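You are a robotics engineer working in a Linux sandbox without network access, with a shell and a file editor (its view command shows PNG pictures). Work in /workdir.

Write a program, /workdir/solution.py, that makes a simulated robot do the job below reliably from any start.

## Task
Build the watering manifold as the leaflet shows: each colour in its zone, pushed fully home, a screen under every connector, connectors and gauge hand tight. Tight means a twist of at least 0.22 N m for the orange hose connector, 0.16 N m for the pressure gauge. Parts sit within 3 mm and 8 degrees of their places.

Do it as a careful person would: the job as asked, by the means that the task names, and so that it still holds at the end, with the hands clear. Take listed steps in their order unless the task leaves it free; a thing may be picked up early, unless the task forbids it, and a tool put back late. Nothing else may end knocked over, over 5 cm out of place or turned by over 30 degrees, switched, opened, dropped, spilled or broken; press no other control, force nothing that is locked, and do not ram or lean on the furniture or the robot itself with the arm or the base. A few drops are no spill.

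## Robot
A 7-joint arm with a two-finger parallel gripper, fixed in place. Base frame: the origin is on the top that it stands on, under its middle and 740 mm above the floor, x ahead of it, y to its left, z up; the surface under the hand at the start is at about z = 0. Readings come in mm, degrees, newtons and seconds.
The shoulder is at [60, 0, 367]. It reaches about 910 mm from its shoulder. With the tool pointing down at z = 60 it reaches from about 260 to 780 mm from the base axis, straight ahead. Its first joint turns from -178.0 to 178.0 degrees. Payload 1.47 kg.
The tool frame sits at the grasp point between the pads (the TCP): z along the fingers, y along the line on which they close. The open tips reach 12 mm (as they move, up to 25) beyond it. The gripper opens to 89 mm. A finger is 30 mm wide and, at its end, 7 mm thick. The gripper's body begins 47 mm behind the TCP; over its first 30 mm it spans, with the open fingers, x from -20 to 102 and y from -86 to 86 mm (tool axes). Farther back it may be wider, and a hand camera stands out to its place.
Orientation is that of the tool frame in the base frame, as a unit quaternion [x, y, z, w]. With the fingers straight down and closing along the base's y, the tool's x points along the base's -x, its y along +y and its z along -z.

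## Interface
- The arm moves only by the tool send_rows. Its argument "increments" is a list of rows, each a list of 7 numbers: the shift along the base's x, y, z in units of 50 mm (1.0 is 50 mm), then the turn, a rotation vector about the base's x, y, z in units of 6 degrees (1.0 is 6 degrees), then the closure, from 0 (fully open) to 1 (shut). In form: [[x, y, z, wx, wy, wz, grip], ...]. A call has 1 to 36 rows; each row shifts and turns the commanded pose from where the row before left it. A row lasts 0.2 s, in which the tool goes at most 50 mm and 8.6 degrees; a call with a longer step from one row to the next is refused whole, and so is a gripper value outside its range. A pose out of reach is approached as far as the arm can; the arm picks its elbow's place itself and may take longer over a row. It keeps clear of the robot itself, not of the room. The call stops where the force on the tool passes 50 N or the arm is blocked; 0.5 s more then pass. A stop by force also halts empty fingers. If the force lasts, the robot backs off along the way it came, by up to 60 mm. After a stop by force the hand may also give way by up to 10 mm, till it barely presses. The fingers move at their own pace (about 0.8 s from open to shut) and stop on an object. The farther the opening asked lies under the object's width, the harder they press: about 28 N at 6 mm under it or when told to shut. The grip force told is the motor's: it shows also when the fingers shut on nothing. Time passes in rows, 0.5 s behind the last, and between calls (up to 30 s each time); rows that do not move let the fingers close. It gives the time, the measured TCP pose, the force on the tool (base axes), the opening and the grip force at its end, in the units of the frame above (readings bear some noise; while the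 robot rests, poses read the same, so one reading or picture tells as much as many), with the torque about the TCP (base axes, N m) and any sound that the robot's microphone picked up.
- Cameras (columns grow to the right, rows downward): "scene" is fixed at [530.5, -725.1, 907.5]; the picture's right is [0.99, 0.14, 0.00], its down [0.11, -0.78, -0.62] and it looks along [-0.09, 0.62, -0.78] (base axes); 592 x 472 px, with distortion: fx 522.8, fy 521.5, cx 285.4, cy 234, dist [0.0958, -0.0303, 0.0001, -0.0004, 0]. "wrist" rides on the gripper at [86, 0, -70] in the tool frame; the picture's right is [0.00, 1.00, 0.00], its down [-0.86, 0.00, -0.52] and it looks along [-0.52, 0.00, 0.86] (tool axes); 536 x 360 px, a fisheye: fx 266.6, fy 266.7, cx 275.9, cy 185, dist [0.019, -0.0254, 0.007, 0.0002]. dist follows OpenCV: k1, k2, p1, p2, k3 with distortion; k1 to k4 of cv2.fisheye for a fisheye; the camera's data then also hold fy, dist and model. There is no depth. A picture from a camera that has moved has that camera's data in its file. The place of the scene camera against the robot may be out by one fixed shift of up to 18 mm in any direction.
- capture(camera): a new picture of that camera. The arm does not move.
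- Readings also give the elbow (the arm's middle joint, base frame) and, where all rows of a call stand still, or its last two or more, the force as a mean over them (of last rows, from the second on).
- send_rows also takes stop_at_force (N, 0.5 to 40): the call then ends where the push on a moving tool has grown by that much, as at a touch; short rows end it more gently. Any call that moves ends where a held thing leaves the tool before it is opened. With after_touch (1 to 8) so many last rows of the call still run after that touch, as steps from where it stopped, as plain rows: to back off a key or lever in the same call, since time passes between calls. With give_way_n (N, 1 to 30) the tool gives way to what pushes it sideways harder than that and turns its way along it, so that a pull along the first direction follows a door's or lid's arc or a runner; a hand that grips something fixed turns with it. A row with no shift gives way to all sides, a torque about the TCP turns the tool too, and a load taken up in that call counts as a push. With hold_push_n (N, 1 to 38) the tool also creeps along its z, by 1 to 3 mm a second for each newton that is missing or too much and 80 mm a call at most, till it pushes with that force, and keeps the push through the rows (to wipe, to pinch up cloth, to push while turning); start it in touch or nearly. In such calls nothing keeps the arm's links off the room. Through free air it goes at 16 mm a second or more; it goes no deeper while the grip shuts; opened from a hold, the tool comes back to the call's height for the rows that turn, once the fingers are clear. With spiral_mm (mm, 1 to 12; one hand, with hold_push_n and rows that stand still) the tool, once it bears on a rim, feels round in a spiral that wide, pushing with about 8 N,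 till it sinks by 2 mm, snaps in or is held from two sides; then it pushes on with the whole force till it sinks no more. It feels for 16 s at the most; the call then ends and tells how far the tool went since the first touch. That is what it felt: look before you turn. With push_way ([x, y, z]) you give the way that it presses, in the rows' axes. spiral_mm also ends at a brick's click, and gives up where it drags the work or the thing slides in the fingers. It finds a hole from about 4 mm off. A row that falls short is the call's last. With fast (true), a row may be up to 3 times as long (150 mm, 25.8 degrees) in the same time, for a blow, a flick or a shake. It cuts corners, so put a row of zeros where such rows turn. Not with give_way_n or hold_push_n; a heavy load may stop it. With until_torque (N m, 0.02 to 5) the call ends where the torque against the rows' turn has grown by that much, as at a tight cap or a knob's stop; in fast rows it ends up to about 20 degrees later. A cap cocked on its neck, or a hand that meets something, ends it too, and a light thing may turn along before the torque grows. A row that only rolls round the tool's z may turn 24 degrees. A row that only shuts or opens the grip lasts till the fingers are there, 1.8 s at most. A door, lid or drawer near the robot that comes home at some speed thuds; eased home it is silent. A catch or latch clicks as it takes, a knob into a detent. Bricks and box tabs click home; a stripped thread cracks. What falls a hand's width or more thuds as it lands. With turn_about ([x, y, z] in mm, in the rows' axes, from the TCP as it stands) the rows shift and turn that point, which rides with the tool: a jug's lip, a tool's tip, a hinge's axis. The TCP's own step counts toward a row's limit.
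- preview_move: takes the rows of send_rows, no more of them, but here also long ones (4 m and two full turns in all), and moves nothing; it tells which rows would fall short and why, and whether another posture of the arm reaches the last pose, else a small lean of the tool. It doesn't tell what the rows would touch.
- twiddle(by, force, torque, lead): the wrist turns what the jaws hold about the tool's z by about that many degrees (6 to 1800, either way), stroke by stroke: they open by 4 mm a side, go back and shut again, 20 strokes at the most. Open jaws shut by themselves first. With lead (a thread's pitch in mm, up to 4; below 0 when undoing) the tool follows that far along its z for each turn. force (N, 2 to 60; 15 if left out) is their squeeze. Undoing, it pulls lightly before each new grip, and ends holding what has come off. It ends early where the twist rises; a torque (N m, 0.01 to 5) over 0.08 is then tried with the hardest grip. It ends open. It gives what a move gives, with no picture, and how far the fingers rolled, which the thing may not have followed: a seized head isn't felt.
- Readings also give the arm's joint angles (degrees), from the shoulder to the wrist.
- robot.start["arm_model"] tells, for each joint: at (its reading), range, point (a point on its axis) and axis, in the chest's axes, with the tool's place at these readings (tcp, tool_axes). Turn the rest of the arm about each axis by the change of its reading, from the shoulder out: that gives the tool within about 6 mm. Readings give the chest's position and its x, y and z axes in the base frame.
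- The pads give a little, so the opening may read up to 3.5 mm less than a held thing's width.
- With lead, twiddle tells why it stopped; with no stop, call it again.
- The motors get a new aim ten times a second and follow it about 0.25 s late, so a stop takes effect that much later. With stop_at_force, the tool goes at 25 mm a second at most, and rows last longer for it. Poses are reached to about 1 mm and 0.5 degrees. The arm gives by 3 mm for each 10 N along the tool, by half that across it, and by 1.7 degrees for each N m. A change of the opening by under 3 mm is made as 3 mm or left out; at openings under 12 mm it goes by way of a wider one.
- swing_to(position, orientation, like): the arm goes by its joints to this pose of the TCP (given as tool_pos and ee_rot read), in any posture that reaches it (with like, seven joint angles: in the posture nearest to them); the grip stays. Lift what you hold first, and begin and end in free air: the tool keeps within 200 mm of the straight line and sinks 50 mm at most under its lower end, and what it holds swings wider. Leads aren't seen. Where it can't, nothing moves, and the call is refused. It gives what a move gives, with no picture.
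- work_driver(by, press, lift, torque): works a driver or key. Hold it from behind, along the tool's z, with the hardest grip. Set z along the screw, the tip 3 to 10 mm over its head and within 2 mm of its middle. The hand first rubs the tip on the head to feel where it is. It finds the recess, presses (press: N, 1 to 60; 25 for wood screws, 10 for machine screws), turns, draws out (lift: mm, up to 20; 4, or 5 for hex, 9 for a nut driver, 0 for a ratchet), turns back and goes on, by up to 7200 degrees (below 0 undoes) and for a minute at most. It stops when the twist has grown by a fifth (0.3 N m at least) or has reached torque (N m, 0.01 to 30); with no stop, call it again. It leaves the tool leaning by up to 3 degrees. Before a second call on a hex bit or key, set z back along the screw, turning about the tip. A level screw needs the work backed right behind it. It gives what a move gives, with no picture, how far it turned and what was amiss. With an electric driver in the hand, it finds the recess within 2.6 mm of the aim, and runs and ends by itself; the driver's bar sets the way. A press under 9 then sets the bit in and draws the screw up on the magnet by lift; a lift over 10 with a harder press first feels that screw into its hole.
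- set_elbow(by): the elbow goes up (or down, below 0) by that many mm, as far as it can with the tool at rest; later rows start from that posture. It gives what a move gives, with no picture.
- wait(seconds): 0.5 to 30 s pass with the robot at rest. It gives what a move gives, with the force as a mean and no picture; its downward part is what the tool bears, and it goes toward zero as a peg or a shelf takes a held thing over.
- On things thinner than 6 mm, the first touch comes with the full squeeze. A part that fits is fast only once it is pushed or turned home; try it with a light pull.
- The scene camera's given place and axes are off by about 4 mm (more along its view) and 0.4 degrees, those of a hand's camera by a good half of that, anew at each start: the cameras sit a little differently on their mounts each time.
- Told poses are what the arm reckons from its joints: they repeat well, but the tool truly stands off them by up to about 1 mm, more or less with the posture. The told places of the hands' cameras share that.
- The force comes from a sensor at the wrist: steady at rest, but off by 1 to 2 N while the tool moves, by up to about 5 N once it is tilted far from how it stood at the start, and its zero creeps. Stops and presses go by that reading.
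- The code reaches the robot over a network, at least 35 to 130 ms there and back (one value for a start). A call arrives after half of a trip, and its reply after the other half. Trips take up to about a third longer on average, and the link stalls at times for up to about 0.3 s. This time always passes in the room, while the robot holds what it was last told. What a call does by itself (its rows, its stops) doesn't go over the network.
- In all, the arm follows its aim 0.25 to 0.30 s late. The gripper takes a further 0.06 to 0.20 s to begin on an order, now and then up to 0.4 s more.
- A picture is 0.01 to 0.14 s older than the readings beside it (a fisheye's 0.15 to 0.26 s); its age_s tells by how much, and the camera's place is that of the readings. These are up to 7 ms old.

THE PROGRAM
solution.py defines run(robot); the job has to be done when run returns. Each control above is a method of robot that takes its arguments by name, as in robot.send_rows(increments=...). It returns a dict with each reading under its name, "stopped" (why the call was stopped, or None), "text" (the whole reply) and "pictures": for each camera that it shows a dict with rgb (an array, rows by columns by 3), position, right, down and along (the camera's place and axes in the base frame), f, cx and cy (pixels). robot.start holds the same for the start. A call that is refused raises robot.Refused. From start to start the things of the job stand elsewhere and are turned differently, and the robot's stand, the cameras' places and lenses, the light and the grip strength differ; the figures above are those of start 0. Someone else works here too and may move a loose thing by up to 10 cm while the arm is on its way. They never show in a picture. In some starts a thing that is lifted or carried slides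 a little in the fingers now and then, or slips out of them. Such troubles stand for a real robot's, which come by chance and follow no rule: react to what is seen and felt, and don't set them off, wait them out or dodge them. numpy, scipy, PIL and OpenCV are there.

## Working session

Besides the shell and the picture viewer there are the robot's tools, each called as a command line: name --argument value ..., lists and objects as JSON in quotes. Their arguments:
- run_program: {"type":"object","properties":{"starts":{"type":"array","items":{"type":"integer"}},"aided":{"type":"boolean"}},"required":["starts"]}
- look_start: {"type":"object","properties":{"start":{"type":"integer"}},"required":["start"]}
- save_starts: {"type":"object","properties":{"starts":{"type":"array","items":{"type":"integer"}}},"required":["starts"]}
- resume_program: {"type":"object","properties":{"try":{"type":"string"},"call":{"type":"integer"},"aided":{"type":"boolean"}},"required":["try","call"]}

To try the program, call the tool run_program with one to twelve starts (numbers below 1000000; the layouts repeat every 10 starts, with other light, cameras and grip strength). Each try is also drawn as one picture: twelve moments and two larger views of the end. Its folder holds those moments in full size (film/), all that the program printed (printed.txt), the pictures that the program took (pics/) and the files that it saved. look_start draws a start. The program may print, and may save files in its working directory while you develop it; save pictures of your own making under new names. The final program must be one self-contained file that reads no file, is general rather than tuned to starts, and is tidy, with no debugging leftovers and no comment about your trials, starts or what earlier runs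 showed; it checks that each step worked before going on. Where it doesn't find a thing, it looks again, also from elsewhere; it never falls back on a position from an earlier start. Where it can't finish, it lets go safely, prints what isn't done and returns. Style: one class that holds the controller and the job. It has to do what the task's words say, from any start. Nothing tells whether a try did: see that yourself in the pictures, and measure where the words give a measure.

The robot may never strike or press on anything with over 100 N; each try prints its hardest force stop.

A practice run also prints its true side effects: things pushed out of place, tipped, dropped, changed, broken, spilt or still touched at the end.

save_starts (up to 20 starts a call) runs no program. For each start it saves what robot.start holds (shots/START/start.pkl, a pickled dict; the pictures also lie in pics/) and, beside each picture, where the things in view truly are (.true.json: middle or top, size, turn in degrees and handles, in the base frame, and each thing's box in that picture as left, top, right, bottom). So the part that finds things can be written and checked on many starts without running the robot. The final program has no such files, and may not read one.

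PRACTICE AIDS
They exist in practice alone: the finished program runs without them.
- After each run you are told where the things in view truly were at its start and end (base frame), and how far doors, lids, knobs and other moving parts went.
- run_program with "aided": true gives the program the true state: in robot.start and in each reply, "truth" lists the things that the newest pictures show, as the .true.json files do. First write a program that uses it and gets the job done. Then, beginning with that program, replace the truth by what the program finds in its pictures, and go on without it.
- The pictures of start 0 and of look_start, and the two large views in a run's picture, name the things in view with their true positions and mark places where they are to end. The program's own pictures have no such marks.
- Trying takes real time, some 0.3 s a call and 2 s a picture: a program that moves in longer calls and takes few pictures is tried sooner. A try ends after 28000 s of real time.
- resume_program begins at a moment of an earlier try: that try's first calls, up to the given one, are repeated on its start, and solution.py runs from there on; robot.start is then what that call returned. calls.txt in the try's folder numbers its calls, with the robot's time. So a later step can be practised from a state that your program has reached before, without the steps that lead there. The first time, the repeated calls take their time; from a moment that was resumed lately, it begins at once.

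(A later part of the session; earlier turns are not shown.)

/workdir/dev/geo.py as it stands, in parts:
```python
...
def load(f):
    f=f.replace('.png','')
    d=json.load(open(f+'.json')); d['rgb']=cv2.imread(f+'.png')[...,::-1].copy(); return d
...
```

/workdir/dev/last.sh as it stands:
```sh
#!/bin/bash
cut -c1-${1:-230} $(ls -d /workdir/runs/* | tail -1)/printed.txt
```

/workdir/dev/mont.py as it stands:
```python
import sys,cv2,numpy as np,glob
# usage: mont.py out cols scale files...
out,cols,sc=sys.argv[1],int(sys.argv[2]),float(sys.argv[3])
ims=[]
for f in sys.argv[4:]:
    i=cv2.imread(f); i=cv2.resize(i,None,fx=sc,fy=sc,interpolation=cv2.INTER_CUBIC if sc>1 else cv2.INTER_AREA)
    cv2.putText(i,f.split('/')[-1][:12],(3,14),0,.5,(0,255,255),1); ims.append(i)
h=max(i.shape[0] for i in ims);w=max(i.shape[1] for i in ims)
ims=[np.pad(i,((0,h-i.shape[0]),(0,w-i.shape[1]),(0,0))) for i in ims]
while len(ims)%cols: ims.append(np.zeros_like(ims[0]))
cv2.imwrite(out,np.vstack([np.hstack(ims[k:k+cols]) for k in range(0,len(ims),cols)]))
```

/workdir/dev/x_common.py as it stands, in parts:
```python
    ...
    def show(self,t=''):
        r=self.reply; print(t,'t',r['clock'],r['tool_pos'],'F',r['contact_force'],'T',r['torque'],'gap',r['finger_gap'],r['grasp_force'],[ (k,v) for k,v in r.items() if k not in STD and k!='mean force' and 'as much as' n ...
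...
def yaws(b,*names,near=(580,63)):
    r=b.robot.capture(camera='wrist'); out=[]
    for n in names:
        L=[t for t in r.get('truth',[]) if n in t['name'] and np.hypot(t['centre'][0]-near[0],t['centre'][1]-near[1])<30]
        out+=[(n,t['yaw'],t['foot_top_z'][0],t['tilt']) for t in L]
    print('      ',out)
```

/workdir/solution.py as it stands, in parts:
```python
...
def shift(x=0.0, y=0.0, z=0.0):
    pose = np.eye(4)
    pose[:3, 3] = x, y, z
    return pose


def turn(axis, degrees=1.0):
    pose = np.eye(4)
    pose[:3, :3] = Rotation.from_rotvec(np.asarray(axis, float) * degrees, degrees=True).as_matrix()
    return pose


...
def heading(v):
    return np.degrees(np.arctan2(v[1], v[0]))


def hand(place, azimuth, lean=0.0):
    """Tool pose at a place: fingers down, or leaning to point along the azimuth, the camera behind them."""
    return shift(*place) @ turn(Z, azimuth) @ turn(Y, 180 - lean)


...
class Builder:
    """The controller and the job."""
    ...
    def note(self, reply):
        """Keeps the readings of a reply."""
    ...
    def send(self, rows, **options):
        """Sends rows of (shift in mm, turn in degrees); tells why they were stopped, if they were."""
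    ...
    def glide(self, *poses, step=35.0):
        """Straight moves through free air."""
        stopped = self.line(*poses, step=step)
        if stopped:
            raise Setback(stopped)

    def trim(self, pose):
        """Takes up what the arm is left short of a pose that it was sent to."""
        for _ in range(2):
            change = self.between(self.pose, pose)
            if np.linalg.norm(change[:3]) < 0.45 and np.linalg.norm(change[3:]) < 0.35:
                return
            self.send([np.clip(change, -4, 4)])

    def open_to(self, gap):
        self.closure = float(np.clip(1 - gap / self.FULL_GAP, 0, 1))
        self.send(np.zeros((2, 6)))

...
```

View /workdir/v/a.png

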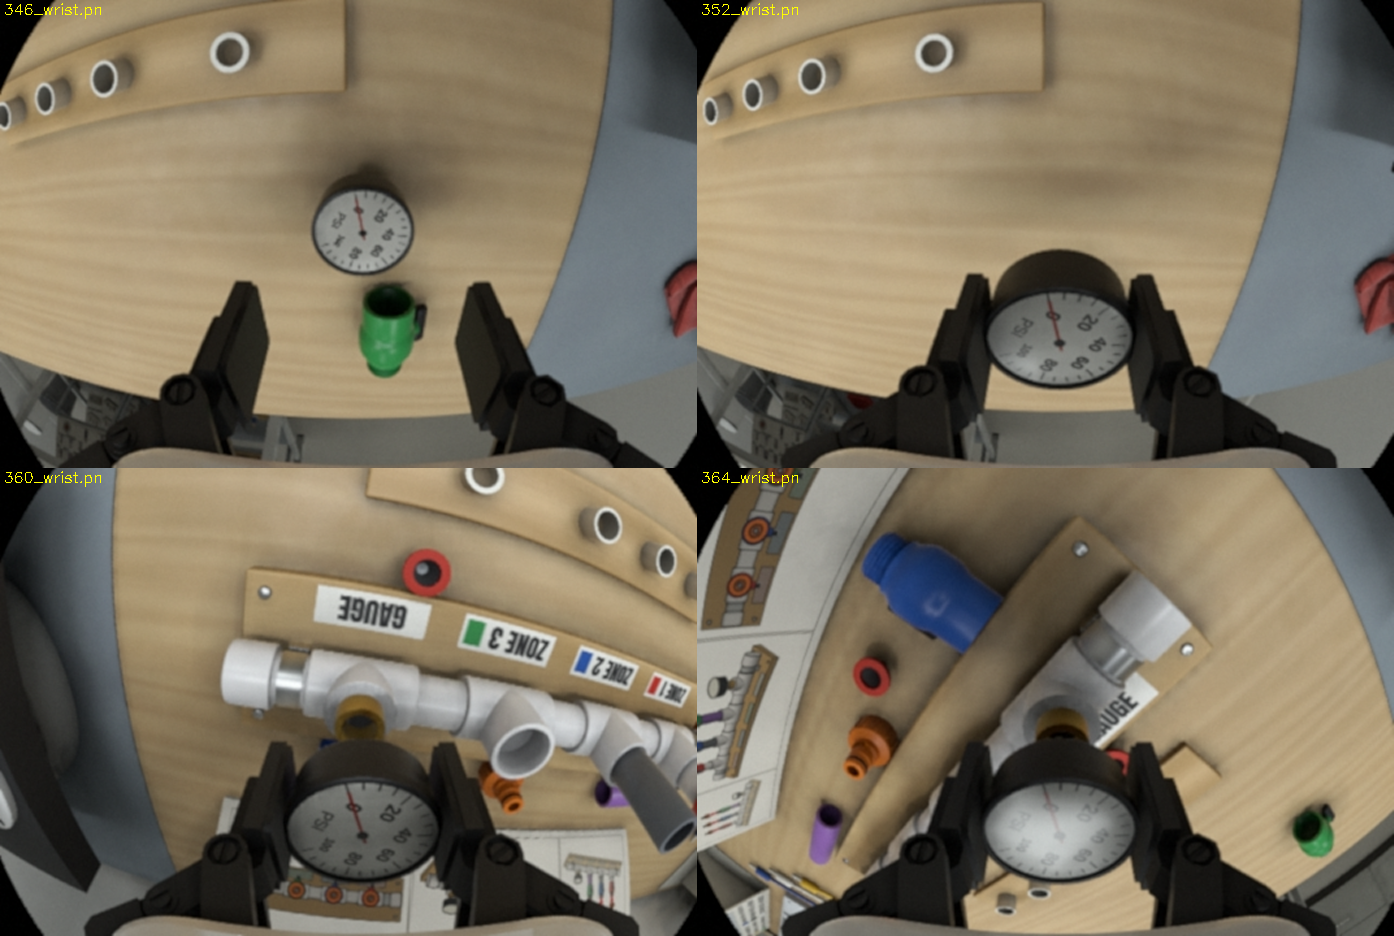

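resume_program --try "020_start2" --call 309 --aided true

```text
start 2: the program ran to its end; ended at 526 s after 95 calls; force stops 0; side effects: mf gauge is still touched; picture: runs/021_start2/film.png
truly, at the start (base frame, mm): filter screen middle [570.0, 243.0, 7.0], turned 10.0 degrees; filter screen middle [363.0, 126.0, 7.0], turned -149.0 degrees; filter screen middle [407.0, -24.0, 7.0], turned -169.0 degrees; white riser middle [711.0, 258.0, 11.0], turned -162.0 degrees; red shut-off valve middle [218.0, 172.0, 14.0], turned 81.0 degrees; orange hose connector middle [460.0, -5.0, 18.0], turned -70.0 degrees; grey riser middle [587.0, 323.0, 11.0], turned -55.0 degrees; blue shut-off valve middle [346.0, -20.0, 14.0], turned 1.0 degrees; orange hose connector middle [675.0, 72.0, 18.0], turned 149.0 degrees; purple riser middle [618.0, -6.0, 11.0], turned 94.0 degrees; green shut-off valve middle [294.0, 366.0, 14.0], turned 180.0 degrees; orange hose connector middle [459.0, 296.0, 18.0], turned 144.0 degrees; pressure gauge middle [317.0, 270.0, 20.0], turned 60.0 degrees; plywood screen holder middle [460.0, 183.0, 11.0], turned 180.0 degrees; manifold leaflet middle [460.0, -166.0, 131.0], turned -180.0 degrees
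truly, at the end (base frame, mm): filter screen middle [363.0, 126.0, 7.0], turned -149.0 degrees; filter screen middle [407.0, -24.0, 7.0], turned -169.0 degrees; white riser middle [580.0, 63.0, 82.0], turned 89.0 degrees; red shut-off valve middle [582.0, 69.0, 128.0], turned 160.0 degrees; orange hose connector middle [460.0, -5.0, 18.0], turned -70.0 degrees; grey riser middle [500.0, 63.0, 89.0], turned 88.0 degrees; blue shut-off valve middle [346.0, -20.0, 14.0], turned 1.0 degrees; orange hose connector middle [675.0, 72.0, 18.0], turned 149.0 degrees; purple riser middle [618.0, -6.0, 11.0], turned 94.0 degrees; green shut-off valve middle [294.0, 366.0, 14.0], turned 180.0 degrees; orange hose connector middle [580.0, 63.0, 171.0], turned 74.0 degrees; pressure gauge middle [340.0, 63.0, 81.0], turned -55.0 degrees; plywood screen holder middle [460.0, 183.0, 11.0], turned 180.0 degrees; manifold leaflet middle [460.0, -166.0, 131.0], turned -180.0 degrees
: 2, 'foot_top_z': [74.0, 119.0]}
touch -2.4 t 423.5 [339.4, 64.2, 113.1] F [-1.3, 0.3, -1.0] T [0.08, -0.14, 0.01] gap 49.2 27.4 [] STOP
   truth {'name': 'pressure gauge', 'centre': [340.0, 63.0, 89.0], 'size': [50.0, 50.0, 43.0], 'yaw': -110.0, 'tilt': 2, 'foot_top_z': [66.0, 112.0]}
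dz -5.7 431.3 [-1.5 -5.   3.3] [0.01, -0.12, 0.03] [  9.  -4.   4. 168.   5.  13. 148.] None       [('gauge', 10.0, 64.0, 0)]
pull t 432.2 [339.1, 62.5, 109.9] F [-0.5, -2.5, -5.1] T [0.01, -0.25, -0.03] gap 49.2 27.6 [] 
dz -6.6 449.5 [-3.4 -4.3  1.7] [0.07, -0.19, 0.03] [  5.  -3.   8. 166.   0.  16. 153.] None       [('gauge', 130.0, 63.0, 0)]
dz -8.1 464.2 [-2.7 -0.2  3.3] [0.06, -0.12, 0.05] [  5.  -2.   8. 166.  -0.  16. 153.] None       [('gauge', -110.0, 62.0, 0)]
dz -9.4 476.8 [-3.6 -1.3  6.1] [0.1, -0.13, 0.03] [  5.  -2.   8. 166.   2.  16. 151.] None       [('gauge', 10.0, 61.0, 0)]
dz -10.5 492.5 [-3.4 -3.   4.2] [0.07, -0.1, 0.04] [  4.  -1.   9. 166.   0.  16. 152.] None       [('gauge', 130.0, 60.0, 0)]
dz -11.1 505.3 [-1.  -0.8  0.4] [0.08, -0.13, -0.01] [  6.  -1.   7. 166.  -1.  15.  50.] stopped in row 15: the torque grew by the amount asked; the commanded pose is now the measured one       [('gauge', -7.0, 60.0, 0)]
0 0.04 None -38.4       [('gauge', -9.0, 60.0, 0)]
1 0.03 None -40.6       [('gauge', -11.0, 60.0, 0)]
2 0.03 None -42.8       [('gauge', -13.0, 60.0, 0)]
3 0.02 None -44.7       [('gauge', -15.0, 60.0, 0)]
4 0.03 None -46.7       [('gauge', -17.0, 60.0, 0)]
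5 0.03 None -48.5       [('gauge', -19.0, 60.0, 0)]
6 0.02 None -50.7       [('gauge', -21.0, 60.0, 0)]
7 0.05 None -52.6       [('gauge', -23.0, 60.0, 0)]
8 0.04 None -54.5       [('gauge', -25.0, 60.0, 0)]
9 0.04 None -56.7       [('gauge', -27.0, 60.0, 0)]
10 0.02 None -58.7       [('gauge', -29.0, 60.0, 0)]
11 0.03 None -60.7       [('gauge', -31.0, 60.0, 0)]
12 0.01 None -62.7       [('gauge', -33.0, 60.0, 0)]
13 0.02 None -64.7       [('gauge', -35.0, 60.0, 0)]
14 0.02 None -66.6       [('gauge', -37.0, 60.0, 0)]
15 0.02 None -68.5       [('gauge', -39.0, 60.0, 0)]
16 0.03 None -70.4       [('gauge', -41.0, 60.0, 0)]
17 0.02 None -72.6       [('gauge', -43.0, 60.0, 0)]
18 0.02 None -74.6       [('gauge', -45.0, 60.0, 0)]
19 0.02 None -76.8       [('gauge', -47.0, 60.0, 0)]
20 0.03 None -78.7       [('gauge', -49.0, 60.0, 0)]
21 0.04 None -80.6       [('gauge', -51.0, 60.0, 0)]
22 0.03 None -82.5       [('gauge', -53.0, 60.0, 0)]
23 0.03 None -84.7       [('gauge', -55.0, 60.0, 0)]
```

```bash
cd /workdir; dev/last.sh 220 | head -24; tail -1 $(ls -d runs/* | tail -1)/calls.txt
```

```text
   truth {'name': 'pressure gauge', 'centre': [341.0, 63.0, 96.0], 'size': [50.0, 50.0, 43.0], 'yaw': -110.0, 'tilt': 0, 'foot_top_z': [74.0, 118.0]}
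[[ -0.17   0.99   0.   340.6 ]
 [  0.99   0.17   0.    62.8 ]
 [  0.     0.    -1.   120.  ]
 [  0.     0.     0.     1.  ]] [ 0.13  0.43 24.  ]
   truth {'name': 'pressure gauge', 'centre': [341.0, 63.0, 96.0], 'size': [50.0, 50.0, 43.0], 'yaw': -110.0, 'tilt': 3, 'foot_top_z': [72.0, 119.0]}
   truth {'name': 'pressure gauge', 'centre': [341.0, 63.0, 96.0], 'size': [50.0, 50.0, 43.0], 'yaw': -110.0, 'tilt': 2, 'foot_top_z': [73.0, 118.0]}
   truth {'name': 'pressure gauge', 'centre': [340.0, 63.0, 96.0], 'size': [50.0, 50.0, 43.0], 'yaw': -110.0, 'tilt': 2, 'foot_top_z': [74.0, 119.0]}
touch -2.4 t 423.5 [339.4, 64.2, 113.1] F [-1.3, 0.3, -1.0] T [0.08, -0.14, 0.01] gap 49.2 27.4 [] STOP
   truth {'name': 'pressure gauge', 'centre': [340.0, 63.0, 89.0], 'size': [50.0, 50.0, 43.0], 'yaw': -110.0, 'tilt': 2, 'foot_top_z': [66.0, 112.0]}
dz -5.7 431.3 [-1.5 -5.   3.3] [0.01, -0.12, 0.03] [  9.  -4.   4. 168.   5.  13. 148.] None       [('gauge', 10.0, 64.0, 0)]
pull t 432.2 [339.1, 62.5, 109.9] F [-0.5, -2.5, -5.1] T [0.01, -0.25, -0.03] gap 49.2 27.6 [] 
dz -6.6 449.5 [-3.4 -4.3  1.7] [0.07, -0.19, 0.03] [  5.  -3.   8. 166.   0.  16. 153.] None       [('gauge', 130.0, 63.0, 0)]
dz -8.1 464.2 [-2.7 -0.2  3.3] [0.06, -0.12, 0.05] [  5.  -2.   8. 166.  -0.  16. 153.] None       [('gauge', -110.0, 62.0, 0)]
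dz -9.4 476.8 [-3.6 -1.3  6.1] [0.1, -0.13, 0.03] [  5.  -2.   8. 166.   2.  16. 151.] None       [('gauge', 10.0, 61.0, 0)]
dz -10.5 492.5 [-3.4 -3.   4.2] [0.07, -0.1, 0.04] [  4.  -1.   9. 166.   0.  16. 152.] None       [('gauge', 130.0, 60.0, 0)]
dz -11.1 505.3 [-1.  -0.8  0.4] [0.08, -0.13, -0.01] [  6.  -1.   7. 166.  -1.  15.  50.] stopped in row 15: the torque grew by the amount asked; the commanded pose is now the measured one       [('gauge', -7.0, 60.0, 0)
0 0.04 None -38.4       [('gauge', -9.0, 60.0, 0)]
1 0.03 None -40.6       [('gauge', -11.0, 60.0, 0)]
2 0.03 None -42.8       [('gauge', -13.0, 60.0, 0)]
3 0.02 None -44.7       [('gauge', -15.0, 60.0, 0)]
4 0.03 None -46.7       [('gauge', -17.0, 60.0, 0)]
5 0.03 None -48.5       [('gauge', -19.0, 60.0, 0)]
6 0.02 None -50.7       [('gauge', -21.0, 60.0, 0)]
404 525.8 s capture
```

```bash
cd /workdir && cat > dev/x_r.py <<'EOF'
def run(robot):
    b=Builder(robot,shift(460,63,-2)@turn(Z,180))
    for k in range(12):
        b.open_to(62); z=b.pose[2,3]; n=int((b.joints[6]+100)/20); b.send([[0,0,0,0,0,20]]*n); b.trim(hand([340,63,z],heading(-b.pose[:3,0]))); b.open_to(0)
        s=b.send([[0,0,-1.41*8/360,0,0,-8]]*30,until_torque=0.13); print('z %.1f'%(b.pose[2,3]),b.reply['clock'],b.force,b.reply['torque'],b.joints.round(),s,end=''); yaws(b,'gauge',near=(340,63))
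        if s: break
    for k in range(22):
        b.send([[0,0,0,0,0,-3]]); print(k,b.reply['torque'][2],b.reply.get('heard'),'%.1f'%heading(b.pose[:3,0]),end='')
        if k%3==0: yaws(b,'gauge',near=(340,63))
        else: print()
        if b.reply.get('heard'): break
EOF
cat src/*.py dev/x_common.py dev/x_r.py > solution.py
```

```text
(no output)
```

resume_program --try "021_start2" --call 404 --aided true

```text
start 2: the program ran to its end; ended at 554 s after 37 calls; force stops 0; side effects: mf gauge is still touched; picture: runs/022_start2/film.png
truly, at the start (base frame, mm): filter screen middle [570.0, 243.0, 7.0], turned 10.0 degrees; filter screen middle [363.0, 126.0, 7.0], turned -149.0 degrees; filter screen middle [407.0, -24.0, 7.0], turned -169.0 degrees; white riser middle [711.0, 258.0, 11.0], turned -162.0 degrees; red shut-off valve middle [218.0, 172.0, 14.0], turned 81.0 degrees; orange hose connector middle [460.0, -5.0, 18.0], turned -70.0 degrees; grey riser middle [587.0, 323.0, 11.0], turned -55.0 degrees; blue shut-off valve middle [346.0, -20.0, 14.0], turned 1.0 degrees; orange hose connector middle [675.0, 72.0, 18.0], turned 149.0 degrees; purple riser middle [618.0, -6.0, 11.0], turned 94.0 degrees; green shut-off valve middle [294.0, 366.0, 14.0], turned 180.0 degrees; orange hose connector middle [459.0, 296.0, 18.0], turned 144.0 degrees; pressure gauge middle [317.0, 270.0, 20.0], turned 60.0 degrees; plywood screen holder middle [460.0, 183.0, 11.0], turned 180.0 degrees; manifold leaflet middle [460.0, -166.0, 131.0], turned -180.0 degrees
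truly, at the end (base frame, mm): filter screen middle [363.0, 126.0, 7.0], turned -149.0 degrees; filter screen middle [407.0, -24.0, 7.0], turned -169.0 degrees; white riser middle [580.0, 63.0, 82.0], turned 89.0 degrees; red shut-off valve middle [582.0, 69.0, 128.0], turned 160.0 degrees; orange hose connector middle [460.0, -5.0, 18.0], turned -70.0 degrees; grey riser middle [500.0, 63.0, 89.0], turned 88.0 degrees; blue shut-off valve middle [346.0, -20.0, 14.0], turned 1.0 degrees; orange hose connector middle [675.0, 72.0, 18.0], turned 149.0 degrees; purple riser middle [618.0, -6.0, 11.0], turned 94.0 degrees; green shut-off valve middle [294.0, 366.0, 14.0], turned 180.0 degrees; orange hose connector middle [580.0, 63.0, 171.0], turned 74.0 degrees; pressure gauge middle [340.0, 63.0, 81.0], turned -110.0 degrees; plywood screen holder middle [460.0, 183.0, 11.0], turned 180.0 degrees; manifold leaflet middle [460.0, -166.0, 131.0], turned -180.0 degrees
z 103.5 534.8 [-0.8  0.1 -0.2] [0.04, -0.1, -0.2] [  9.  -1.   4. 166.  -0.  15. -42.] stopped in row 7: the torque grew by the amount asked; the commanded pose is now the measured one       [('gauge', -96.0, 59.0, 0)]
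0 0.2 None 53.2       [('gauge', -98.0, 59.0, 0)]
1 0.25 None 50.1
2 0.28 None 47.2
3 0.28 None 44.1       [('gauge', -107.0, 59.0, 0)]
4 0.29 None 41.0
5 0.97 None 39.3
6 0.82 None 36.2       [('gauge', -110.0, 59.0, 0)]
7 0.7 None 32.8
8 0.65 None 29.8
9 0.57 None 26.7       [('gauge', -110.0, 59.0, 0)]
10 0.79 None 24.0
11 0.91 None 21.4
12 0.74 None 17.9       [('gauge', -110.0, 59.0, 0)]
13 0.74 None 14.8
14 0.65 None 11.8
15 0.55 None 8.7       [('gauge', -110.0, 59.0, 0)]
16 0.72 None 6.1
17 0.85 None 3.1
18 0.8 None -0.1       [('gauge', -110.0, 59.0, 0)]
19 0.76 None -2.9
20 0.53 None -6.5
21 0.59 None -9.1       [('gauge', -110.0, 59.0, 0)]
```

```bash
cd /workdir && cat > dev/x_r.py <<'EOF'
def run(robot):
    b=Builder(robot,shift(460,63,-2)@turn(Z,180))
    b.open_to(45); b.send([[0,0,0,0,0,20]]*10); h=heading(-b.pose[:3,0]); t=hand([580,63,179],h); b.trim(t)
    for side,push in ((0,0),(5,0),(10,0),(15,0),(0,20),(10,20)):
        b.open_to(0); d=b.pose[:3,1]; f0=b.force.copy()
        for k in range(8):
            e=-(side*d-push*Z)+f0-b.force
            if np.abs(e).max()<1.5: break
            b.send([[*(-e/[6,6,3.5]*0.8),0,0,0]])
        b.send([[0,0,0,0,0,-3]]*6)
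        print('side',side,'push',push,'T',b.reply['torque'],'F',b.force,b.pose[:3,3]); yaws(b,'conn','valve','riser')
        b.glide(hand([580,63,b.pose[2,3]],heading(-b.pose[:3,0]))); b.open_to(45); b.glide(t); b.trim(t)
EOF
cat src/*.py dev/x_common.py dev/x_r.py > solution.py
```

```text
(no output)
```

resume_program --try "019_start2" --call 288 --aided true

```text
start 2: the program ran to its end; ended at 480 s after 91 calls; force stops 0; side effects: none; picture: runs/023_start2/film.png
truly, at the start (base frame, mm): filter screen middle [570.0, 243.0, 7.0], turned 10.0 degrees; filter screen middle [363.0, 126.0, 7.0], turned -149.0 degrees; filter screen middle [407.0, -24.0, 7.0], turned -169.0 degrees; white riser middle [711.0, 258.0, 11.0], turned -162.0 degrees; red shut-off valve middle [218.0, 172.0, 14.0], turned 81.0 degrees; orange hose connector middle [460.0, -5.0, 18.0], turned -70.0 degrees; grey riser middle [587.0, 323.0, 11.0], turned -55.0 degrees; blue shut-off valve middle [346.0, -20.0, 14.0], turned 1.0 degrees; orange hose connector middle [675.0, 72.0, 18.0], turned 149.0 degrees; purple riser middle [618.0, -6.0, 11.0], turned 94.0 degrees; green shut-off valve middle [294.0, 366.0, 14.0], turned 180.0 degrees; orange hose connector middle [459.0, 296.0, 18.0], turned 144.0 degrees; pressure gauge middle [317.0, 270.0, 20.0], turned 60.0 degrees; plywood screen holder middle [460.0, 183.0, 11.0], turned 180.0 degrees; manifold leaflet middle [460.0, -166.0, 131.0], turned -180.0 degrees
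truly, at the end (base frame, mm): filter screen middle [363.0, 126.0, 7.0], turned -149.0 degrees; filter screen middle [407.0, -24.0, 7.0], turned -169.0 degrees; white riser middle [580.0, 63.0, 82.0], turned 89.0 degrees; red shut-off valve middle [587.0, 61.0, 127.0], turned 76.0 degrees; orange hose connector middle [460.0, -5.0, 18.0], turned -70.0 degrees; grey riser middle [500.0, 63.0, 89.0], turned 88.0 degrees; blue shut-off valve middle [346.0, -20.0, 14.0], turned 1.0 degrees; orange hose connector middle [675.0, 72.0, 18.0], turned 149.0 degrees; purple riser middle [618.0, -6.0, 11.0], turned 94.0 degrees; green shut-off valve middle [294.0, 366.0, 14.0], turned 180.0 degrees; orange hose connector middle [582.0, 63.0, 170.0], turned -15.0 degrees; pressure gauge middle [317.0, 270.0, 20.0], turned 60.0 degrees; plywood screen holder middle [460.0, 183.0, 11.0], turned 180.0 degrees; manifold leaflet middle [460.0, -166.0, 131.0], turned -180.0 degrees; yellow tube middle [805.0, 98.0, 3.0]; yellow stem plug middle [805.0, -9.0, 5.0], turned 0.0 degrees
side 0 push 0 T [0.03, -0.15, 0.21] F [-1.1 -0.2 -0.2] [579.7  63.2 179.5]
       [('conn', 57.0, 151.0, 0), ('valve', 143.0, 95.0, 0), ('riser', 89.0, 51.0, 0)]
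side 5 push 0 T [0.22, 0.07, 0.18] F [-2.6  2.1 -0.2] [580.5  63.4 178.9]
       [('conn', 39.0, 150.0, 0), ('valve', 126.0, 94.0, 0), ('riser', 89.0, 51.0, 0)]
side 10 push 0 T [0.33, 0.15, 0.16] F [-5.5  3.8  0.1] [581.8  62.3 178.5]
       [('conn', 22.0, 150.0, 2), ('valve', 109.0, 93.0, 2), ('riser', 89.0, 51.0, 0)]
side 15 push 0 T [0.23, 0.19, 0.27] F [-10.1   4.5   2.2] [581.7  61.4 179.7]
       [('conn', 14.0, 150.0, 2), ('valve', 104.0, 93.0, 2), ('riser', 89.0, 51.0, 0)]
side 0 push 20 T [-0.03, -0.07, 0.26] F [-4.4 -2.3 17.5] [580.6  63.8 177.5]
       [('conn', -2.0, 150.0, 0), ('valve', 89.0, 94.0, 0), ('riser', 89.0, 51.0, 0)]
side 10 push 20 T [0.23, 0.16, 0.23] F [-7.9  2.8 16.7] [581.   62.3 174.2]
       [('conn', -15.0, 150.0, 2), ('valve', 76.0, 94.0, 2), ('riser', 89.0, 51.0, 0)]
```

```bash
cd /workdir && cat > dev/x_r.py <<'EOF'
def run(robot):
    b=Builder(robot,shift(460,63,-2)@turn(Z,180))
    b.open_to(45); b.send([[0,0,0,0,0,20]]*12); h=heading(-b.pose[:3,0]); t=hand([580,63,178],h); b.trim(t)
    for rate,n,push,o in ((6,6,0,{}),(12,5,0,{}),(23.5,4,0,{}),(23.5,8,0,{}),(23.5,4,15,{}),(23.5,4,25,{}),(23.5,4,32,{})):
        b.open_to(0)
        if push: o=dict(hold_push_n=push); b.send(np.zeros((8,6)),**o)
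        b.send([[0,0,0,0,0,-rate]]*n,**o)
        print('rate',rate,'push',push,'T',b.reply['torque'],'F',b.force,b.pose[:3,3]); yaws(b,'conn','valve','riser')
        b.glide(hand([580,63,b.pose[2,3]],heading(-b.pose[:3,0]))); b.open_to(45); b.send([[0,0,0,0,0,rate]]*n); b.glide(t); b.trim(t)
EOF
cat src/*.py dev/x_common.py dev/x_r.py > solution.py
```

```text
(no output)
```

resume_program --try "019_start2" --call 288 --aided true

```text
start 2: the program ran to its end; ended at 473 s after 70 calls; force stops 0; side effects: none; picture: runs/024_start2/film.png
truly, at the start (base frame, mm): filter screen middle [570.0, 243.0, 7.0], turned 10.0 degrees; filter screen middle [363.0, 126.0, 7.0], turned -149.0 degrees; filter screen middle [407.0, -24.0, 7.0], turned -169.0 degrees; white riser middle [711.0, 258.0, 11.0], turned -162.0 degrees; red shut-off valve middle [218.0, 172.0, 14.0], turned 81.0 degrees; orange hose connector middle [460.0, -5.0, 18.0], turned -70.0 degrees; grey riser middle [587.0, 323.0, 11.0], turned -55.0 degrees; blue shut-off valve middle [346.0, -20.0, 14.0], turned 1.0 degrees; orange hose connector middle [675.0, 72.0, 18.0], turned 149.0 degrees; purple riser middle [618.0, -6.0, 11.0], turned 94.0 degrees; green shut-off valve middle [294.0, 366.0, 14.0], turned 180.0 degrees; orange hose connector middle [459.0, 296.0, 18.0], turned 144.0 degrees; pressure gauge middle [317.0, 270.0, 20.0], turned 60.0 degrees; plywood screen holder middle [460.0, 183.0, 11.0], turned 180.0 degrees; manifold leaflet middle [460.0, -166.0, 131.0], turned -180.0 degrees
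truly, at the end (base frame, mm): filter screen middle [363.0, 126.0, 7.0], turned -149.0 degrees; filter screen middle [407.0, -24.0, 7.0], turned -169.0 degrees; white riser middle [580.0, 63.0, 82.0], turned 89.0 degrees; red shut-off valve middle [575.0, 59.0, 128.0], turned -55.0 degrees; orange hose connector middle [460.0, -5.0, 18.0], turned -70.0 degrees; grey riser middle [500.0, 63.0, 89.0], turned 88.0 degrees; blue shut-off valve middle [346.0, -20.0, 14.0], turned 1.0 degrees; orange hose connector middle [675.0, 72.0, 18.0], turned 149.0 degrees; purple riser middle [618.0, -6.0, 11.0], turned 94.0 degrees; green shut-off valve middle [294.0, 366.0, 14.0], turned 180.0 degrees; orange hose connector middle [583.0, 62.0, 171.0], turned -142.0 degrees; pressure gauge middle [317.0, 270.0, 20.0], turned 60.0 degrees; plywood screen holder middle [460.0, 183.0, 11.0], turned 180.0 degrees; manifold leaflet middle [460.0, -166.0, 131.0], turned -180.0 degrees; yellow tube middle [805.0, 98.0, 3.0]; yellow stem plug middle [805.0, -9.0, 5.0], turned 0.0 degrees
rate 6 push 0 T [0.01, -0.12, 0.15] F [-0.8  0.  -0.2] [579.5  62.7 176.5]
       [('conn', 39.0, 151.0, 0), ('valve', 125.0, 95.0, 0), ('riser', 89.0, 51.0, 0)]
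rate 12 push 0 T [0.06, -0.14, 0.18] F [-1.5 -0.1 -0.1] [579.3  63.  177. ]
       [('conn', -21.0, 150.0, 0), ('valve', 65.0, 94.0, 0), ('riser', 89.0, 51.0, 0)]
rate 23.5 push 0 T [-0.01, -0.16, 0.16] F [-0.9 -0.3 -0.1] [579.7  63.  177.6]
       [('conn', -115.0, 150.0, 0), ('valve', -29.0, 94.0, 0), ('riser', 89.0, 51.0, 0)]
rate 23.5 push 0 T [0.06, 0.03, 0.14] F [-1.8 -0.2  0.2] [579.3  63.3 178.4]
       [('conn', 57.0, 150.0, 0), ('valve', 144.0, 94.0, 0), ('riser', 89.0, 51.0, 0)]
rate 23.5 push 15 T [-0.07, 0.03, 0.24] F [-5.5 -2.6 14.5] [582.2  63.4 178. ]
       [('conn', -35.0, 150.0, 2), ('valve', 52.0, 93.0, 2), ('riser', 89.0, 51.0, 0)]
rate 23.5 push 25 T [-0.56, 0.34, 0.32] F [-12.   -2.7  27.4] [581.4  61.7 169.3]
       [('conn', -116.0, 150.0, 2), ('valve', -28.0, 93.0, 2), ('riser', 89.0, 51.0, 0)]
rate 23.5 push 32 T [-0.09, 0.17, 0.29] F [-16.3  -3.1  31. ] [581.3  63.3 163.2]
       [('conn', 160.0, 150.0, 2), ('valve', -112.0, 94.0, 2), ('riser', 89.0, 51.0, 0)]
```

```bash
cd /workdir && cat > dev/x_r.py <<'EOF'
def run(robot):
    b=Builder(robot,shift(460,63,-2)@turn(Z,180))
    b.open_to(45); b.send([[0,0,0,0,0,20]]*12); h=heading(-b.pose[:3,0]); t=hand([580,63,192.5],h); b.glide(t); b.trim(t)
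    for rate,n,push,gw in ((4,6,25,1),(4,6,36,1),(4,6,36,0),(4,6,38,0)):
        b.open_to(0)
        o=dict(hold_push_n=push); b.send(np.zeros((12,6)),**o,**(dict(give_way_n=1) if gw else {})); b.show('pressed')
        for k in range(3):
            b.send([[0,0,0,0,0,-rate]]*(n//2),**o)
            print('rate',rate,'push',push,'T',b.reply['torque'],'F',b.force,b.pose[:3,3],b.gap); yaws(b,'conn','valve','riser')
        b.glide(hand([580,63,b.pose[2,3]],heading(-b.pose[:3,0]))); b.open_to(45); b.glide(t); b.trim(t)
EOF
cat src/*.py dev/x_common.py dev/x_r.py > solution.py
```

```text
(no output)
```

resume_program --try "019_start2" --call 288 --aided true

```text
start 2: the program crashed; ended at 425 s after 29 calls; force stops 0; side effects: mf valve0 is still touched; mf nipple2 is still touched; picture: runs/025_start2/film.png
truly, at the start (base frame, mm): filter screen middle [570.0, 243.0, 7.0], turned 10.0 degrees; filter screen middle [363.0, 126.0, 7.0], turned -149.0 degrees; filter screen middle [407.0, -24.0, 7.0], turned -169.0 degrees; white riser middle [711.0, 258.0, 11.0], turned -162.0 degrees; red shut-off valve middle [218.0, 172.0, 14.0], turned 81.0 degrees; orange hose connector middle [460.0, -5.0, 18.0], turned -70.0 degrees; grey riser middle [587.0, 323.0, 11.0], turned -55.0 degrees; blue shut-off valve middle [346.0, -20.0, 14.0], turned 1.0 degrees; orange hose connector middle [675.0, 72.0, 18.0], turned 149.0 degrees; purple riser middle [618.0, -6.0, 11.0], turned 94.0 degrees; green shut-off valve middle [294.0, 366.0, 14.0], turned 180.0 degrees; orange hose connector middle [459.0, 296.0, 18.0], turned 144.0 degrees; pressure gauge middle [317.0, 270.0, 20.0], turned 60.0 degrees; plywood screen holder middle [460.0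, 183.0, 11.0], turned 180.0 degrees; manifold leaflet middle [460.0, -166.0, 131.0], turned -180.0 degrees
truly, at the end (base frame, mm): filter screen middle [363.0, 126.0, 7.0], turned -149.0 degrees; filter screen middle [407.0, -24.0, 7.0], turned -169.0 degrees; white riser middle [580.0, 63.0, 82.0], turned 89.0 degrees; red shut-off valve middle [587.0, 64.0, 127.0], turned 96.0 degrees; orange hose connector middle [460.0, -5.0, 18.0], turned -70.0 degrees; grey riser middle [500.0, 63.0, 89.0], turned 88.0 degrees; blue shut-off valve middle [346.0, -20.0, 14.0], turned 1.0 degrees; orange hose connector middle [675.0, 72.0, 18.0], turned 149.0 degrees; purple riser middle [618.0, -6.0, 11.0], turned 94.0 degrees; green shut-off valve middle [294.0, 366.0, 14.0], turned 180.0 degrees; orange hose connector middle [580.0, 63.0, 170.0], turned 5.0 degrees; pressure gauge middle [317.0, 270.0, 20.0], turned 60.0 degrees; plywood screen holder middle [460.0, 183.0, 11.0], turned 180.0 degrees; manifold leaflet middle [460.0, -166.0, 131.0], turned -180.0 degrees; yellow tube middle [805.0, 98.0, 3.0]; yellow stem plug middle [805.0, -9.0, 5.0], turned 0.0 degrees
pressed t 402.9 [580.1, 63.8, 192.8] F [-2.1, -0.6, 23.9] T [0.07, -0.25, 0.0] gap 17.2 28.2 [] 
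rate 4 push 25 T [-0.1, -0.34, 0.25] F [-0.7 -0.3 23.1] [580.2  63.6 192.7] 17.2
       [('conn', 64.0, 150.0, 0), ('valve', 153.0, 94.0, 0), ('riser', 89.0, 51.0, 0)]
rate 4 push 25 T [-0.26, -0.27, 0.27] F [-1.4 -1.4 24.9] [580.4  63.5 192.7] 17.2
       [('conn', 52.0, 150.0, 0), ('valve', 142.0, 94.0, 0), ('riser', 89.0, 51.0, 0)]
rate 4 push 25 T [-0.29, -0.29, 0.29] F [-1.2 -1.1 25.1] [580.2  63.4 192.7] 17.2
       [('conn', 39.0, 150.0, 0), ('valve', 130.0, 94.0, 0), ('riser', 89.0, 51.0, 0)]
pressed t 417.1 [579.6, 62.9, 169.2] F [0.2, 0.0, 32.0] T [0.03, -0.2, -0.01] gap 34.4 28.3 [] 
rate 4 push 36 T [0.06, -0.16, 0.35] F [-2.  -0.6 36. ] [579.5  63.  168.9] 34.4
       [('conn', 29.0, 150.0, 0), ('valve', 120.0, 94.0, 0), ('riser', 89.0, 51.0, 0)]
rate 4 push 36 T [0.08, -0.39, 0.33] F [-2.7 -0.7 36. ] [579.8  63.  168.8] 34.4
       [('conn', 17.0, 150.0, 0), ('valve', 108.0, 94.0, 0), ('riser', 89.0, 51.0, 0)]
rate 4 push 36 T [0.04, -0.49, 0.4] F [-3.4 -0.8 35.7] [579.7  62.9 168.7] 34.4
       [('conn', 5.0, 150.0, 0), ('valve', 96.0, 94.0, 0), ('riser', 89.0, 51.0, 0)]
Traceback (most recent call last):
  File "solution.py", line 454, in run
    b.glide(hand([580,63,b.pose[2,3]],heading(-b.pose[:3,0]))); b.open_to(45); b.glide(t); b.trim(t)
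                                                                               ~~~~~~~^^^
  File "solution.py", line 230, in glide
    raise Setback(stopped)
<run_path>.Setback: stopped in row 3: the held thing left the tool; the commanded pose is now the measured one
```

```bash
cd /workdir && cat > dev/x_r.py <<'EOF'
def run(robot):
    b=Builder(robot,shift(460,63,-2)@turn(Z,180))
    b.open_to(45); b.send([[0,0,0,0,0,20]]*9); h=heading(-b.pose[:3,0]); t=hand([580,63,177.5],h); b.glide(t); b.trim(t)
    for o in (dict(by=60,force=20,torque=0.3,lead=2),dict(by=60,force=60,torque=0.45,lead=2),dict(by=90,force=60,torque=0.45,lead=4)):
        r=b.note(robot.twiddle(**o)); b.aim=b.pose.copy(); b.show(str(o)); yaws(b,'conn','valve','riser')
    b.open_to(45); b.glide(t); b.trim(t)
    for d in (5,7,9,11):
        b.open_to(0); b.glide(t@shift(y=d))
        for k in range(2):
            b.send([[0,0,0,0,0,-3]]*4)
            print('side',d,'T',b.reply['torque'],'F',b.force,b.pose[:3,3],b.reply.get('heard')); yaws(b,'conn','valve','riser')
        b.glide(hand([580,63,177.5],heading(-b.pose[:3,0]))); b.open_to(45); b.glide(t); b.trim(t)
    yaws(b,'conn','valve','riser')
EOF
cat src/*.py dev/x_common.py dev/x_r.py > solution.py
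```

```text
(no output)
```

resume_program --try "019_start2" --call 288 --aided true

```text
start 2: the program ran to its end; ended at 475 s after 60 calls; force stops 0; side effects: none; picture: runs/026_start2/film.png
truly, at the start (base frame, mm): filter screen middle [570.0, 243.0, 7.0], turned 10.0 degrees; filter screen middle [363.0, 126.0, 7.0], turned -149.0 degrees; filter screen middle [407.0, -24.0, 7.0], turned -169.0 degrees; white riser middle [711.0, 258.0, 11.0], turned -162.0 degrees; red shut-off valve middle [218.0, 172.0, 14.0], turned 81.0 degrees; orange hose connector middle [460.0, -5.0, 18.0], turned -70.0 degrees; grey riser middle [587.0, 323.0, 11.0], turned -55.0 degrees; blue shut-off valve middle [346.0, -20.0, 14.0], turned 1.0 degrees; orange hose connector middle [675.0, 72.0, 18.0], turned 149.0 degrees; purple riser middle [618.0, -6.0, 11.0], turned 94.0 degrees; green shut-off valve middle [294.0, 366.0, 14.0], turned 180.0 degrees; orange hose connector middle [459.0, 296.0, 18.0], turned 144.0 degrees; pressure gauge middle [317.0, 270.0, 20.0], turned 60.0 degrees; plywood screen holder middle [460.0, 183.0, 11.0], turned 180.0 degrees; manifold leaflet middle [460.0, -166.0, 131.0], turned -180.0 degrees
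truly, at the end (base frame, mm): filter screen middle [363.0, 126.0, 7.0], turned -149.0 degrees; filter screen middle [407.0, -24.0, 7.0], turned -169.0 degrees; white riser middle [580.0, 63.0, 82.0], turned 89.0 degrees; red shut-off valve middle [576.0, 58.0, 128.0], turned -45.0 degrees; orange hose connector middle [460.0, -5.0, 18.0], turned -70.0 degrees; grey riser middle [500.0, 63.0, 89.0], turned 88.0 degrees; blue shut-off valve middle [346.0, -20.0, 14.0], turned 1.0 degrees; orange hose connector middle [675.0, 72.0, 18.0], turned 149.0 degrees; purple riser middle [618.0, -6.0, 11.0], turned 94.0 degrees; green shut-off valve middle [294.0, 366.0, 14.0], turned 180.0 degrees; orange hose connector middle [582.0, 62.0, 171.0], turned 27.0 degrees; pressure gauge middle [317.0, 270.0, 20.0], turned 60.0 degrees; plywood screen holder middle [460.0, 183.0, 11.0], turned 180.0 degrees; manifold leaflet middle [460.0, -166.0, 131.0], turned -180.0 degrees; yellow tube middle [805.0, 98.0, 3.0]; yellow stem plug middle [805.0, -9.0, 5.0], turned 0.0 degrees
{'by': 60, 'force': 20, 'torque': 0.3, 'lead': 2} t 406.4 [579.1, 63.0, 176.8] F [-0.9, -0.4, -0.3] T [0.08, -0.11, 0.0] gap 51.1 0.0 [('fingers rolled', 60.0), ('strokes', 1)] 
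       [('conn', 15.0, 150.0, 1), ('valve', 101.0, 94.0, 1), ('riser', 89.0, 51.0, 0)]
{'by': 60, 'force': 60, 'torque': 0.45, 'lead': 2} t 413.5 [579.3, 63.3, 176.5] F [-1.1, -0.5, -0.3] T [0.09, -0.15, 0.0] gap 51.1 0.0 [('fingers rolled', 60.0), ('strokes', 1)] 
       [('conn', -45.0, 150.0, 0), ('valve', 42.0, 94.0, 0), ('riser', 89.0, 51.0, 0)]
{'by': 90, 'force': 60, 'torque': 0.45, 'lead': 4} t 421.8 [579.6, 63.4, 176.5] F [-0.9, -0.2, -0.1] T [0.03, -0.11, 0.01] gap 51.1 0.0 [('fingers rolled', 90.0), ('strokes', 2)] 
       [('conn', -135.0, 150.0, 0), ('valve', -48.0, 94.0, 0), ('riser', 89.0, 51.0, 0)]
side 5 T [0.2, -0.14, 0.2] F [-3.8  4.   3.3] [580.9  61.4 176.5] None
       [('conn', -134.0, 150.0, 2), ('valve', -46.0, 94.0, 2), ('riser', 89.0, 51.0, 0)]
side 5 T [0.2, -0.13, 0.14] F [-3.7  4.   3.5] [580.9  61.4 176.5] None
       [('conn', -134.0, 150.0, 2), ('valve', -46.0, 94.0, 2), ('riser', 89.0, 51.0, 0)]
side 7 T [0.4, -0.01, 0.03] F [-7.7  7.3  7.9] [581.9  61.4 177.9] None
       [('conn', 1.0, 150.0, 2), ('valve', -46.0, 94.0, 2), ('riser', 89.0, 51.0, 0)]
side 7 T [0.31, -0.03, 0.03] F [-8.1  7.6  8.1] [582.1  60.9 177.6] None
       [('conn', -11.0, 150.0, 2), ('valve', -46.0, 94.0, 2), ('riser', 89.0, 51.0, 0)]
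side 9 T [0.03, -0.12, -0.01] F [-1.3  0.4 -0.3] [581.4  61.7 177.6] None
       [('conn', -11.0, 150.0, 2), ('valve', -46.0, 94.0, 2), ('riser', 89.0, 51.0, 0)]
side 9 T [0.04, -0.15, -0.01] F [-1.6  0.3 -0.3] [581.4  61.7 177.6] None
       [('conn', -11.0, 150.0, 2), ('valve', -46.0, 94.0, 2), ('riser', 89.0, 51.0, 0)]
side 11 T [0.24, 0.18, 0.03] F [-17.   13.9   4. ] [582.   60.7 177.4] None
       [('conn', 13.0, 150.0, 3), ('valve', -45.0, 94.0, 3), ('riser', 89.0, 51.0, 0)]
side 11 T [0.28, 0.21, 0.03] F [-16.9  13.7   4.1] [582.   60.6 177.4] None
       [('conn', 13.0, 150.0, 3), ('valve', -45.0, 94.0, 3), ('riser', 89.0, 51.0, 0)]
       [('conn', 27.0, 151.0, 2), ('valve', -45.0, 94.0, 2), ('riser', 89.0, 51.0, 0)]
```

```bash
cd /workdir && cat > dev/x_r.py <<'EOF'
def run(robot):
    b=Builder(robot,shift(460,63,-2)@turn(Z,180))
    b.open_to(45); b.send([[0,0,0,0,0,20]]*9); h=heading(-b.pose[:3,0]); t=hand([580,63,177.5],h); b.glide(t); b.trim(t)
    for d,dz in ((6,0),(8,0),(10,0),(12,0),(8,4)):
        b.open_to(0); b.glide(t@shift(y=d,z=dz))
        for k in range(2):
            b.send([[0,0,0,0,0,-3]]*4)
            print('side',d,'T',b.reply['torque'],'F',b.force,b.pose[:3,3],b.reply.get('heard')); yaws(b,'conn','valve','riser')
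        b.glide(hand([580,63,177.5],heading(-b.pose[:3,0]))); b.open_to(45); b.glide(t); b.trim(t)
    yaws(b,'conn','valve','riser')
EOF
cat src/*.py dev/x_common.py dev/x_r.py > solution.py
```

```text
(no output)
```

resume_program --try "019_start2" --call 288 --aided true

```text
start 2: the program ran to its end; ended at 452 s after 61 calls; force stops 0; side effects: none; picture: runs/027_start2/film.png
truly, at the start (base frame, mm): filter screen middle [570.0, 243.0, 7.0], turned 10.0 degrees; filter screen middle [363.0, 126.0, 7.0], turned -149.0 degrees; filter screen middle [407.0, -24.0, 7.0], turned -169.0 degrees; white riser middle [711.0, 258.0, 11.0], turned -162.0 degrees; red shut-off valve middle [218.0, 172.0, 14.0], turned 81.0 degrees; orange hose connector middle [460.0, -5.0, 18.0], turned -70.0 degrees; grey riser middle [587.0, 323.0, 11.0], turned -55.0 degrees; blue shut-off valve middle [346.0, -20.0, 14.0], turned 1.0 degrees; orange hose connector middle [675.0, 72.0, 18.0], turned 149.0 degrees; purple riser middle [618.0, -6.0, 11.0], turned 94.0 degrees; green shut-off valve middle [294.0, 366.0, 14.0], turned 180.0 degrees; orange hose connector middle [459.0, 296.0, 18.0], turned 144.0 degrees; pressure gauge middle [317.0, 270.0, 20.0], turned 60.0 degrees; plywood screen holder middle [460.0, 183.0, 11.0], turned 180.0 degrees; manifold leaflet middle [460.0, -166.0, 131.0], turned -180.0 degrees
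truly, at the end (base frame, mm): filter screen middle [363.0, 126.0, 7.0], turned -149.0 degrees; filter screen middle [407.0, -24.0, 7.0], turned -169.0 degrees; white riser middle [580.0, 63.0, 82.0], turned 89.0 degrees; red shut-off valve middle [587.0, 61.0, 127.0], turned 79.0 degrees; orange hose connector middle [460.0, -5.0, 18.0], turned -70.0 degrees; grey riser middle [500.0, 63.0, 89.0], turned 88.0 degrees; blue shut-off valve middle [346.0, -20.0, 14.0], turned 1.0 degrees; orange hose connector middle [675.0, 72.0, 18.0], turned 149.0 degrees; purple riser middle [618.0, -6.0, 11.0], turned 94.0 degrees; green shut-off valve middle [294.0, 366.0, 14.0], turned 180.0 degrees; orange hose connector middle [582.0, 61.0, 170.0], turned -18.0 degrees; pressure gauge middle [317.0, 270.0, 20.0], turned 60.0 degrees; plywood screen holder middle [460.0, 183.0, 11.0], turned 180.0 degrees; manifold leaflet middle [460.0, -166.0, 131.0], turned -180.0 degrees; yellow tube middle [805.0, 98.0, 3.0]; yellow stem plug middle [805.0, -9.0, 5.0], turned 0.0 degrees
side 6 T [0.27, 0.01, 0.18] F [-3.7  5.4 -0.2] [581.3  61.  177.5] None
       [('conn', 63.0, 150.0, 2), ('valve', 149.0, 94.0, 2), ('riser', 89.0, 51.0, 0)]
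side 6 T [0.32, -0.01, 0.21] F [-4.3  4.9 -0.2] [581.3  60.9 177.4] None
       [('conn', 51.0, 150.0, 2), ('valve', 137.0, 94.0, 2), ('riser', 89.0, 51.0, 0)]
side 8 T [0.41, -0.01, 0.17] F [-3.1  6.  -0.2] [581.2  61.3 176.7] None
       [('conn', 39.0, 150.0, 2), ('valve', 126.0, 94.0, 2), ('riser', 89.0, 51.0, 0)]
side 8 T [0.38, -0.02, 0.19] F [-3.   5.9 -0.1] [581.5  61.1 176.5] None
       [('conn', 27.0, 150.0, 2), ('valve', 114.0, 94.0, 2), ('riser', 89.0, 51.0, 0)]
side 10 T [0.46, 0.21, 0.21] F [-8.3  7.9  4.3] [582.4  61.3 177.8] None
       [('conn', 16.0, 150.0, 2), ('valve', 108.0, 93.0, 2), ('riser', 89.0, 51.0, 0)]
side 10 T [0.52, 0.13, 0.2] F [-5.8  7.7  3.1] [582.4  61.1 177.8] None
       [('conn', 4.0, 150.0, 2), ('valve', 96.0, 93.0, 2), ('riser', 89.0, 51.0, 0)]
side 12 T [0.37, 0.15, 0.31] F [-11.5   9.3   6. ] [581.5  60.6 177.8] None
       [('conn', 0.0, 149.0, 3), ('valve', 95.0, 93.0, 3), ('riser', 89.0, 51.0, 0)]
side 12 T [0.26, 0.09, 0.27] F [-8.2 10.4  4.5] [582.6  60.9 177.6] None
       [('conn', -3.0, 149.0, 3), ('valve', 92.0, 93.0, 3), ('riser', 89.0, 51.0, 0)]
side 8 T [0.23, 0.15, 0.21] F [-10.2   5.1   9. ] [581.8  61.2 177.9] None
       [('conn', -13.0, 149.0, 3), ('valve', 83.0, 93.0, 3), ('riser', 89.0, 51.0, 0)]
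side 8 T [0.31, 0.01, 0.27] F [-6.8  5.3  7.4] [583.5  61.2 177.6] None
       [('conn', -17.0, 149.0, 3), ('valve', 79.0, 93.0, 3), ('riser', 89.0, 51.0, 0)]
       [('conn', -18.0, 150.0, 2), ('valve', 79.0, 93.0, 2), ('riser', 89.0, 51.0, 0)]
```

```bash
cd /workdir && python3 - <<'EOF'
import json,glob,pickle,numpy as np
for s in range(10):
    T={}
    for f in glob.glob(f'shots/{s}/pics/*.true.json'):
        for t in json.load(open(f))['things']: T[(t['name'],tuple(t['centre']))]=t
    st=pickle.load(open(f'shots/{s}/start.pkl','rb'))
    print(s,st['tool_pos'],st['joint angles'],[(t['name'],t['centre'],t['yaw']) for t in T.values() if 'holder' in t['name'] or 'leaflet' in t['name']], np.round(st['pictures']['scene']['position']))
EOF
python3 dev/mont.py v/a.png 3 0.9 shots/{0,1,2,3,4,5,6,7,8,9,14,18}/pics/000_scene.png
```

```text
0 [418.1, 287.2, 339.9] [32.5, -2.4, 6.2, 117.5, 0.2, 65.0, -141.4] [] [ 530. -725.  908.]
1 [332.9, 221.7, 271.1] [46.1, -19.1, -6.8, 145.8, -2.7, 53.1, -138.7] [] [ 553. -750.  694.]
2 [366.3, 137.3, 277.0] [61.1, -27.7, -35.0, 147.3, -18.5, 57.4, -140.5] [('plywood screen holder', [460.0, 183.0, 11.0], 180.0), ('manifold leaflet', [460.0, -166.0, 131.0], -180.0)] [-16. 752. 637.]
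3 [423.4, -277.3, 282.0] [-36.1, 0.5, -1.3, 124.2, 0.0, 55.3, 142.6] [('plywood screen holder', [465.0, -158.0, 13.0], -45.0)] [  551. -1022.  1125.]
4 [-34.7, -429.6, 356.6] [-104.8, -6.7, 2.2, 119.5, 0.3, 67.2, 77.3] [('plywood screen holder', [167.0, -490.0, 13.0], -90.0)] [ -331. -1174.  1020.]
5 [436.0, 308.4, 315.6] [32.3, 3.8, 7.2, 114.4, -0.5, 61.8, -140.3] [('plywood screen holder', [510.0, 183.0, 11.0], 180.0)] [1043.  529.  883.]
6 [443.7, -133.7, 292.6] [-106.9, -51.3, 72.1, 129.5, 49.4, 77.4, 121.9] [('manifold leaflet', [460.0, -112.0, 131.0], 179.0)] [-216.  894. 1028.]
7 [433.4, 155.6, 271.8] [70.7, -12.4, -46.7, 135.6, -11.2, 53.4, -148.5] [('plywood screen holder', [410.0, 233.0, 11.0], 180.0), ('manifold leaflet', [410.0, -116.0, 131.0], -180.0)] [-10. 594. 865.]
8 [377.1, 106.1, 372.9] [65.5, -36.8, -37.1, 134.8, -21.8, 77.0, -140.5] [('plywood screen holder', [267.0, -40.0, 13.0], -135.0)] [446. 599. 657.]
9 [444.5, 121.3, 334.2] [94.6, -36.8, -64.6, 127.2, -34.3, 73.7, -133.8] [('plywood screen holder', [460.0, 183.0, 11.0], 180.0), ('manifold leaflet', [460.0, -166.0, 131.0], -180.0)] [-92. 677. 732.]
```

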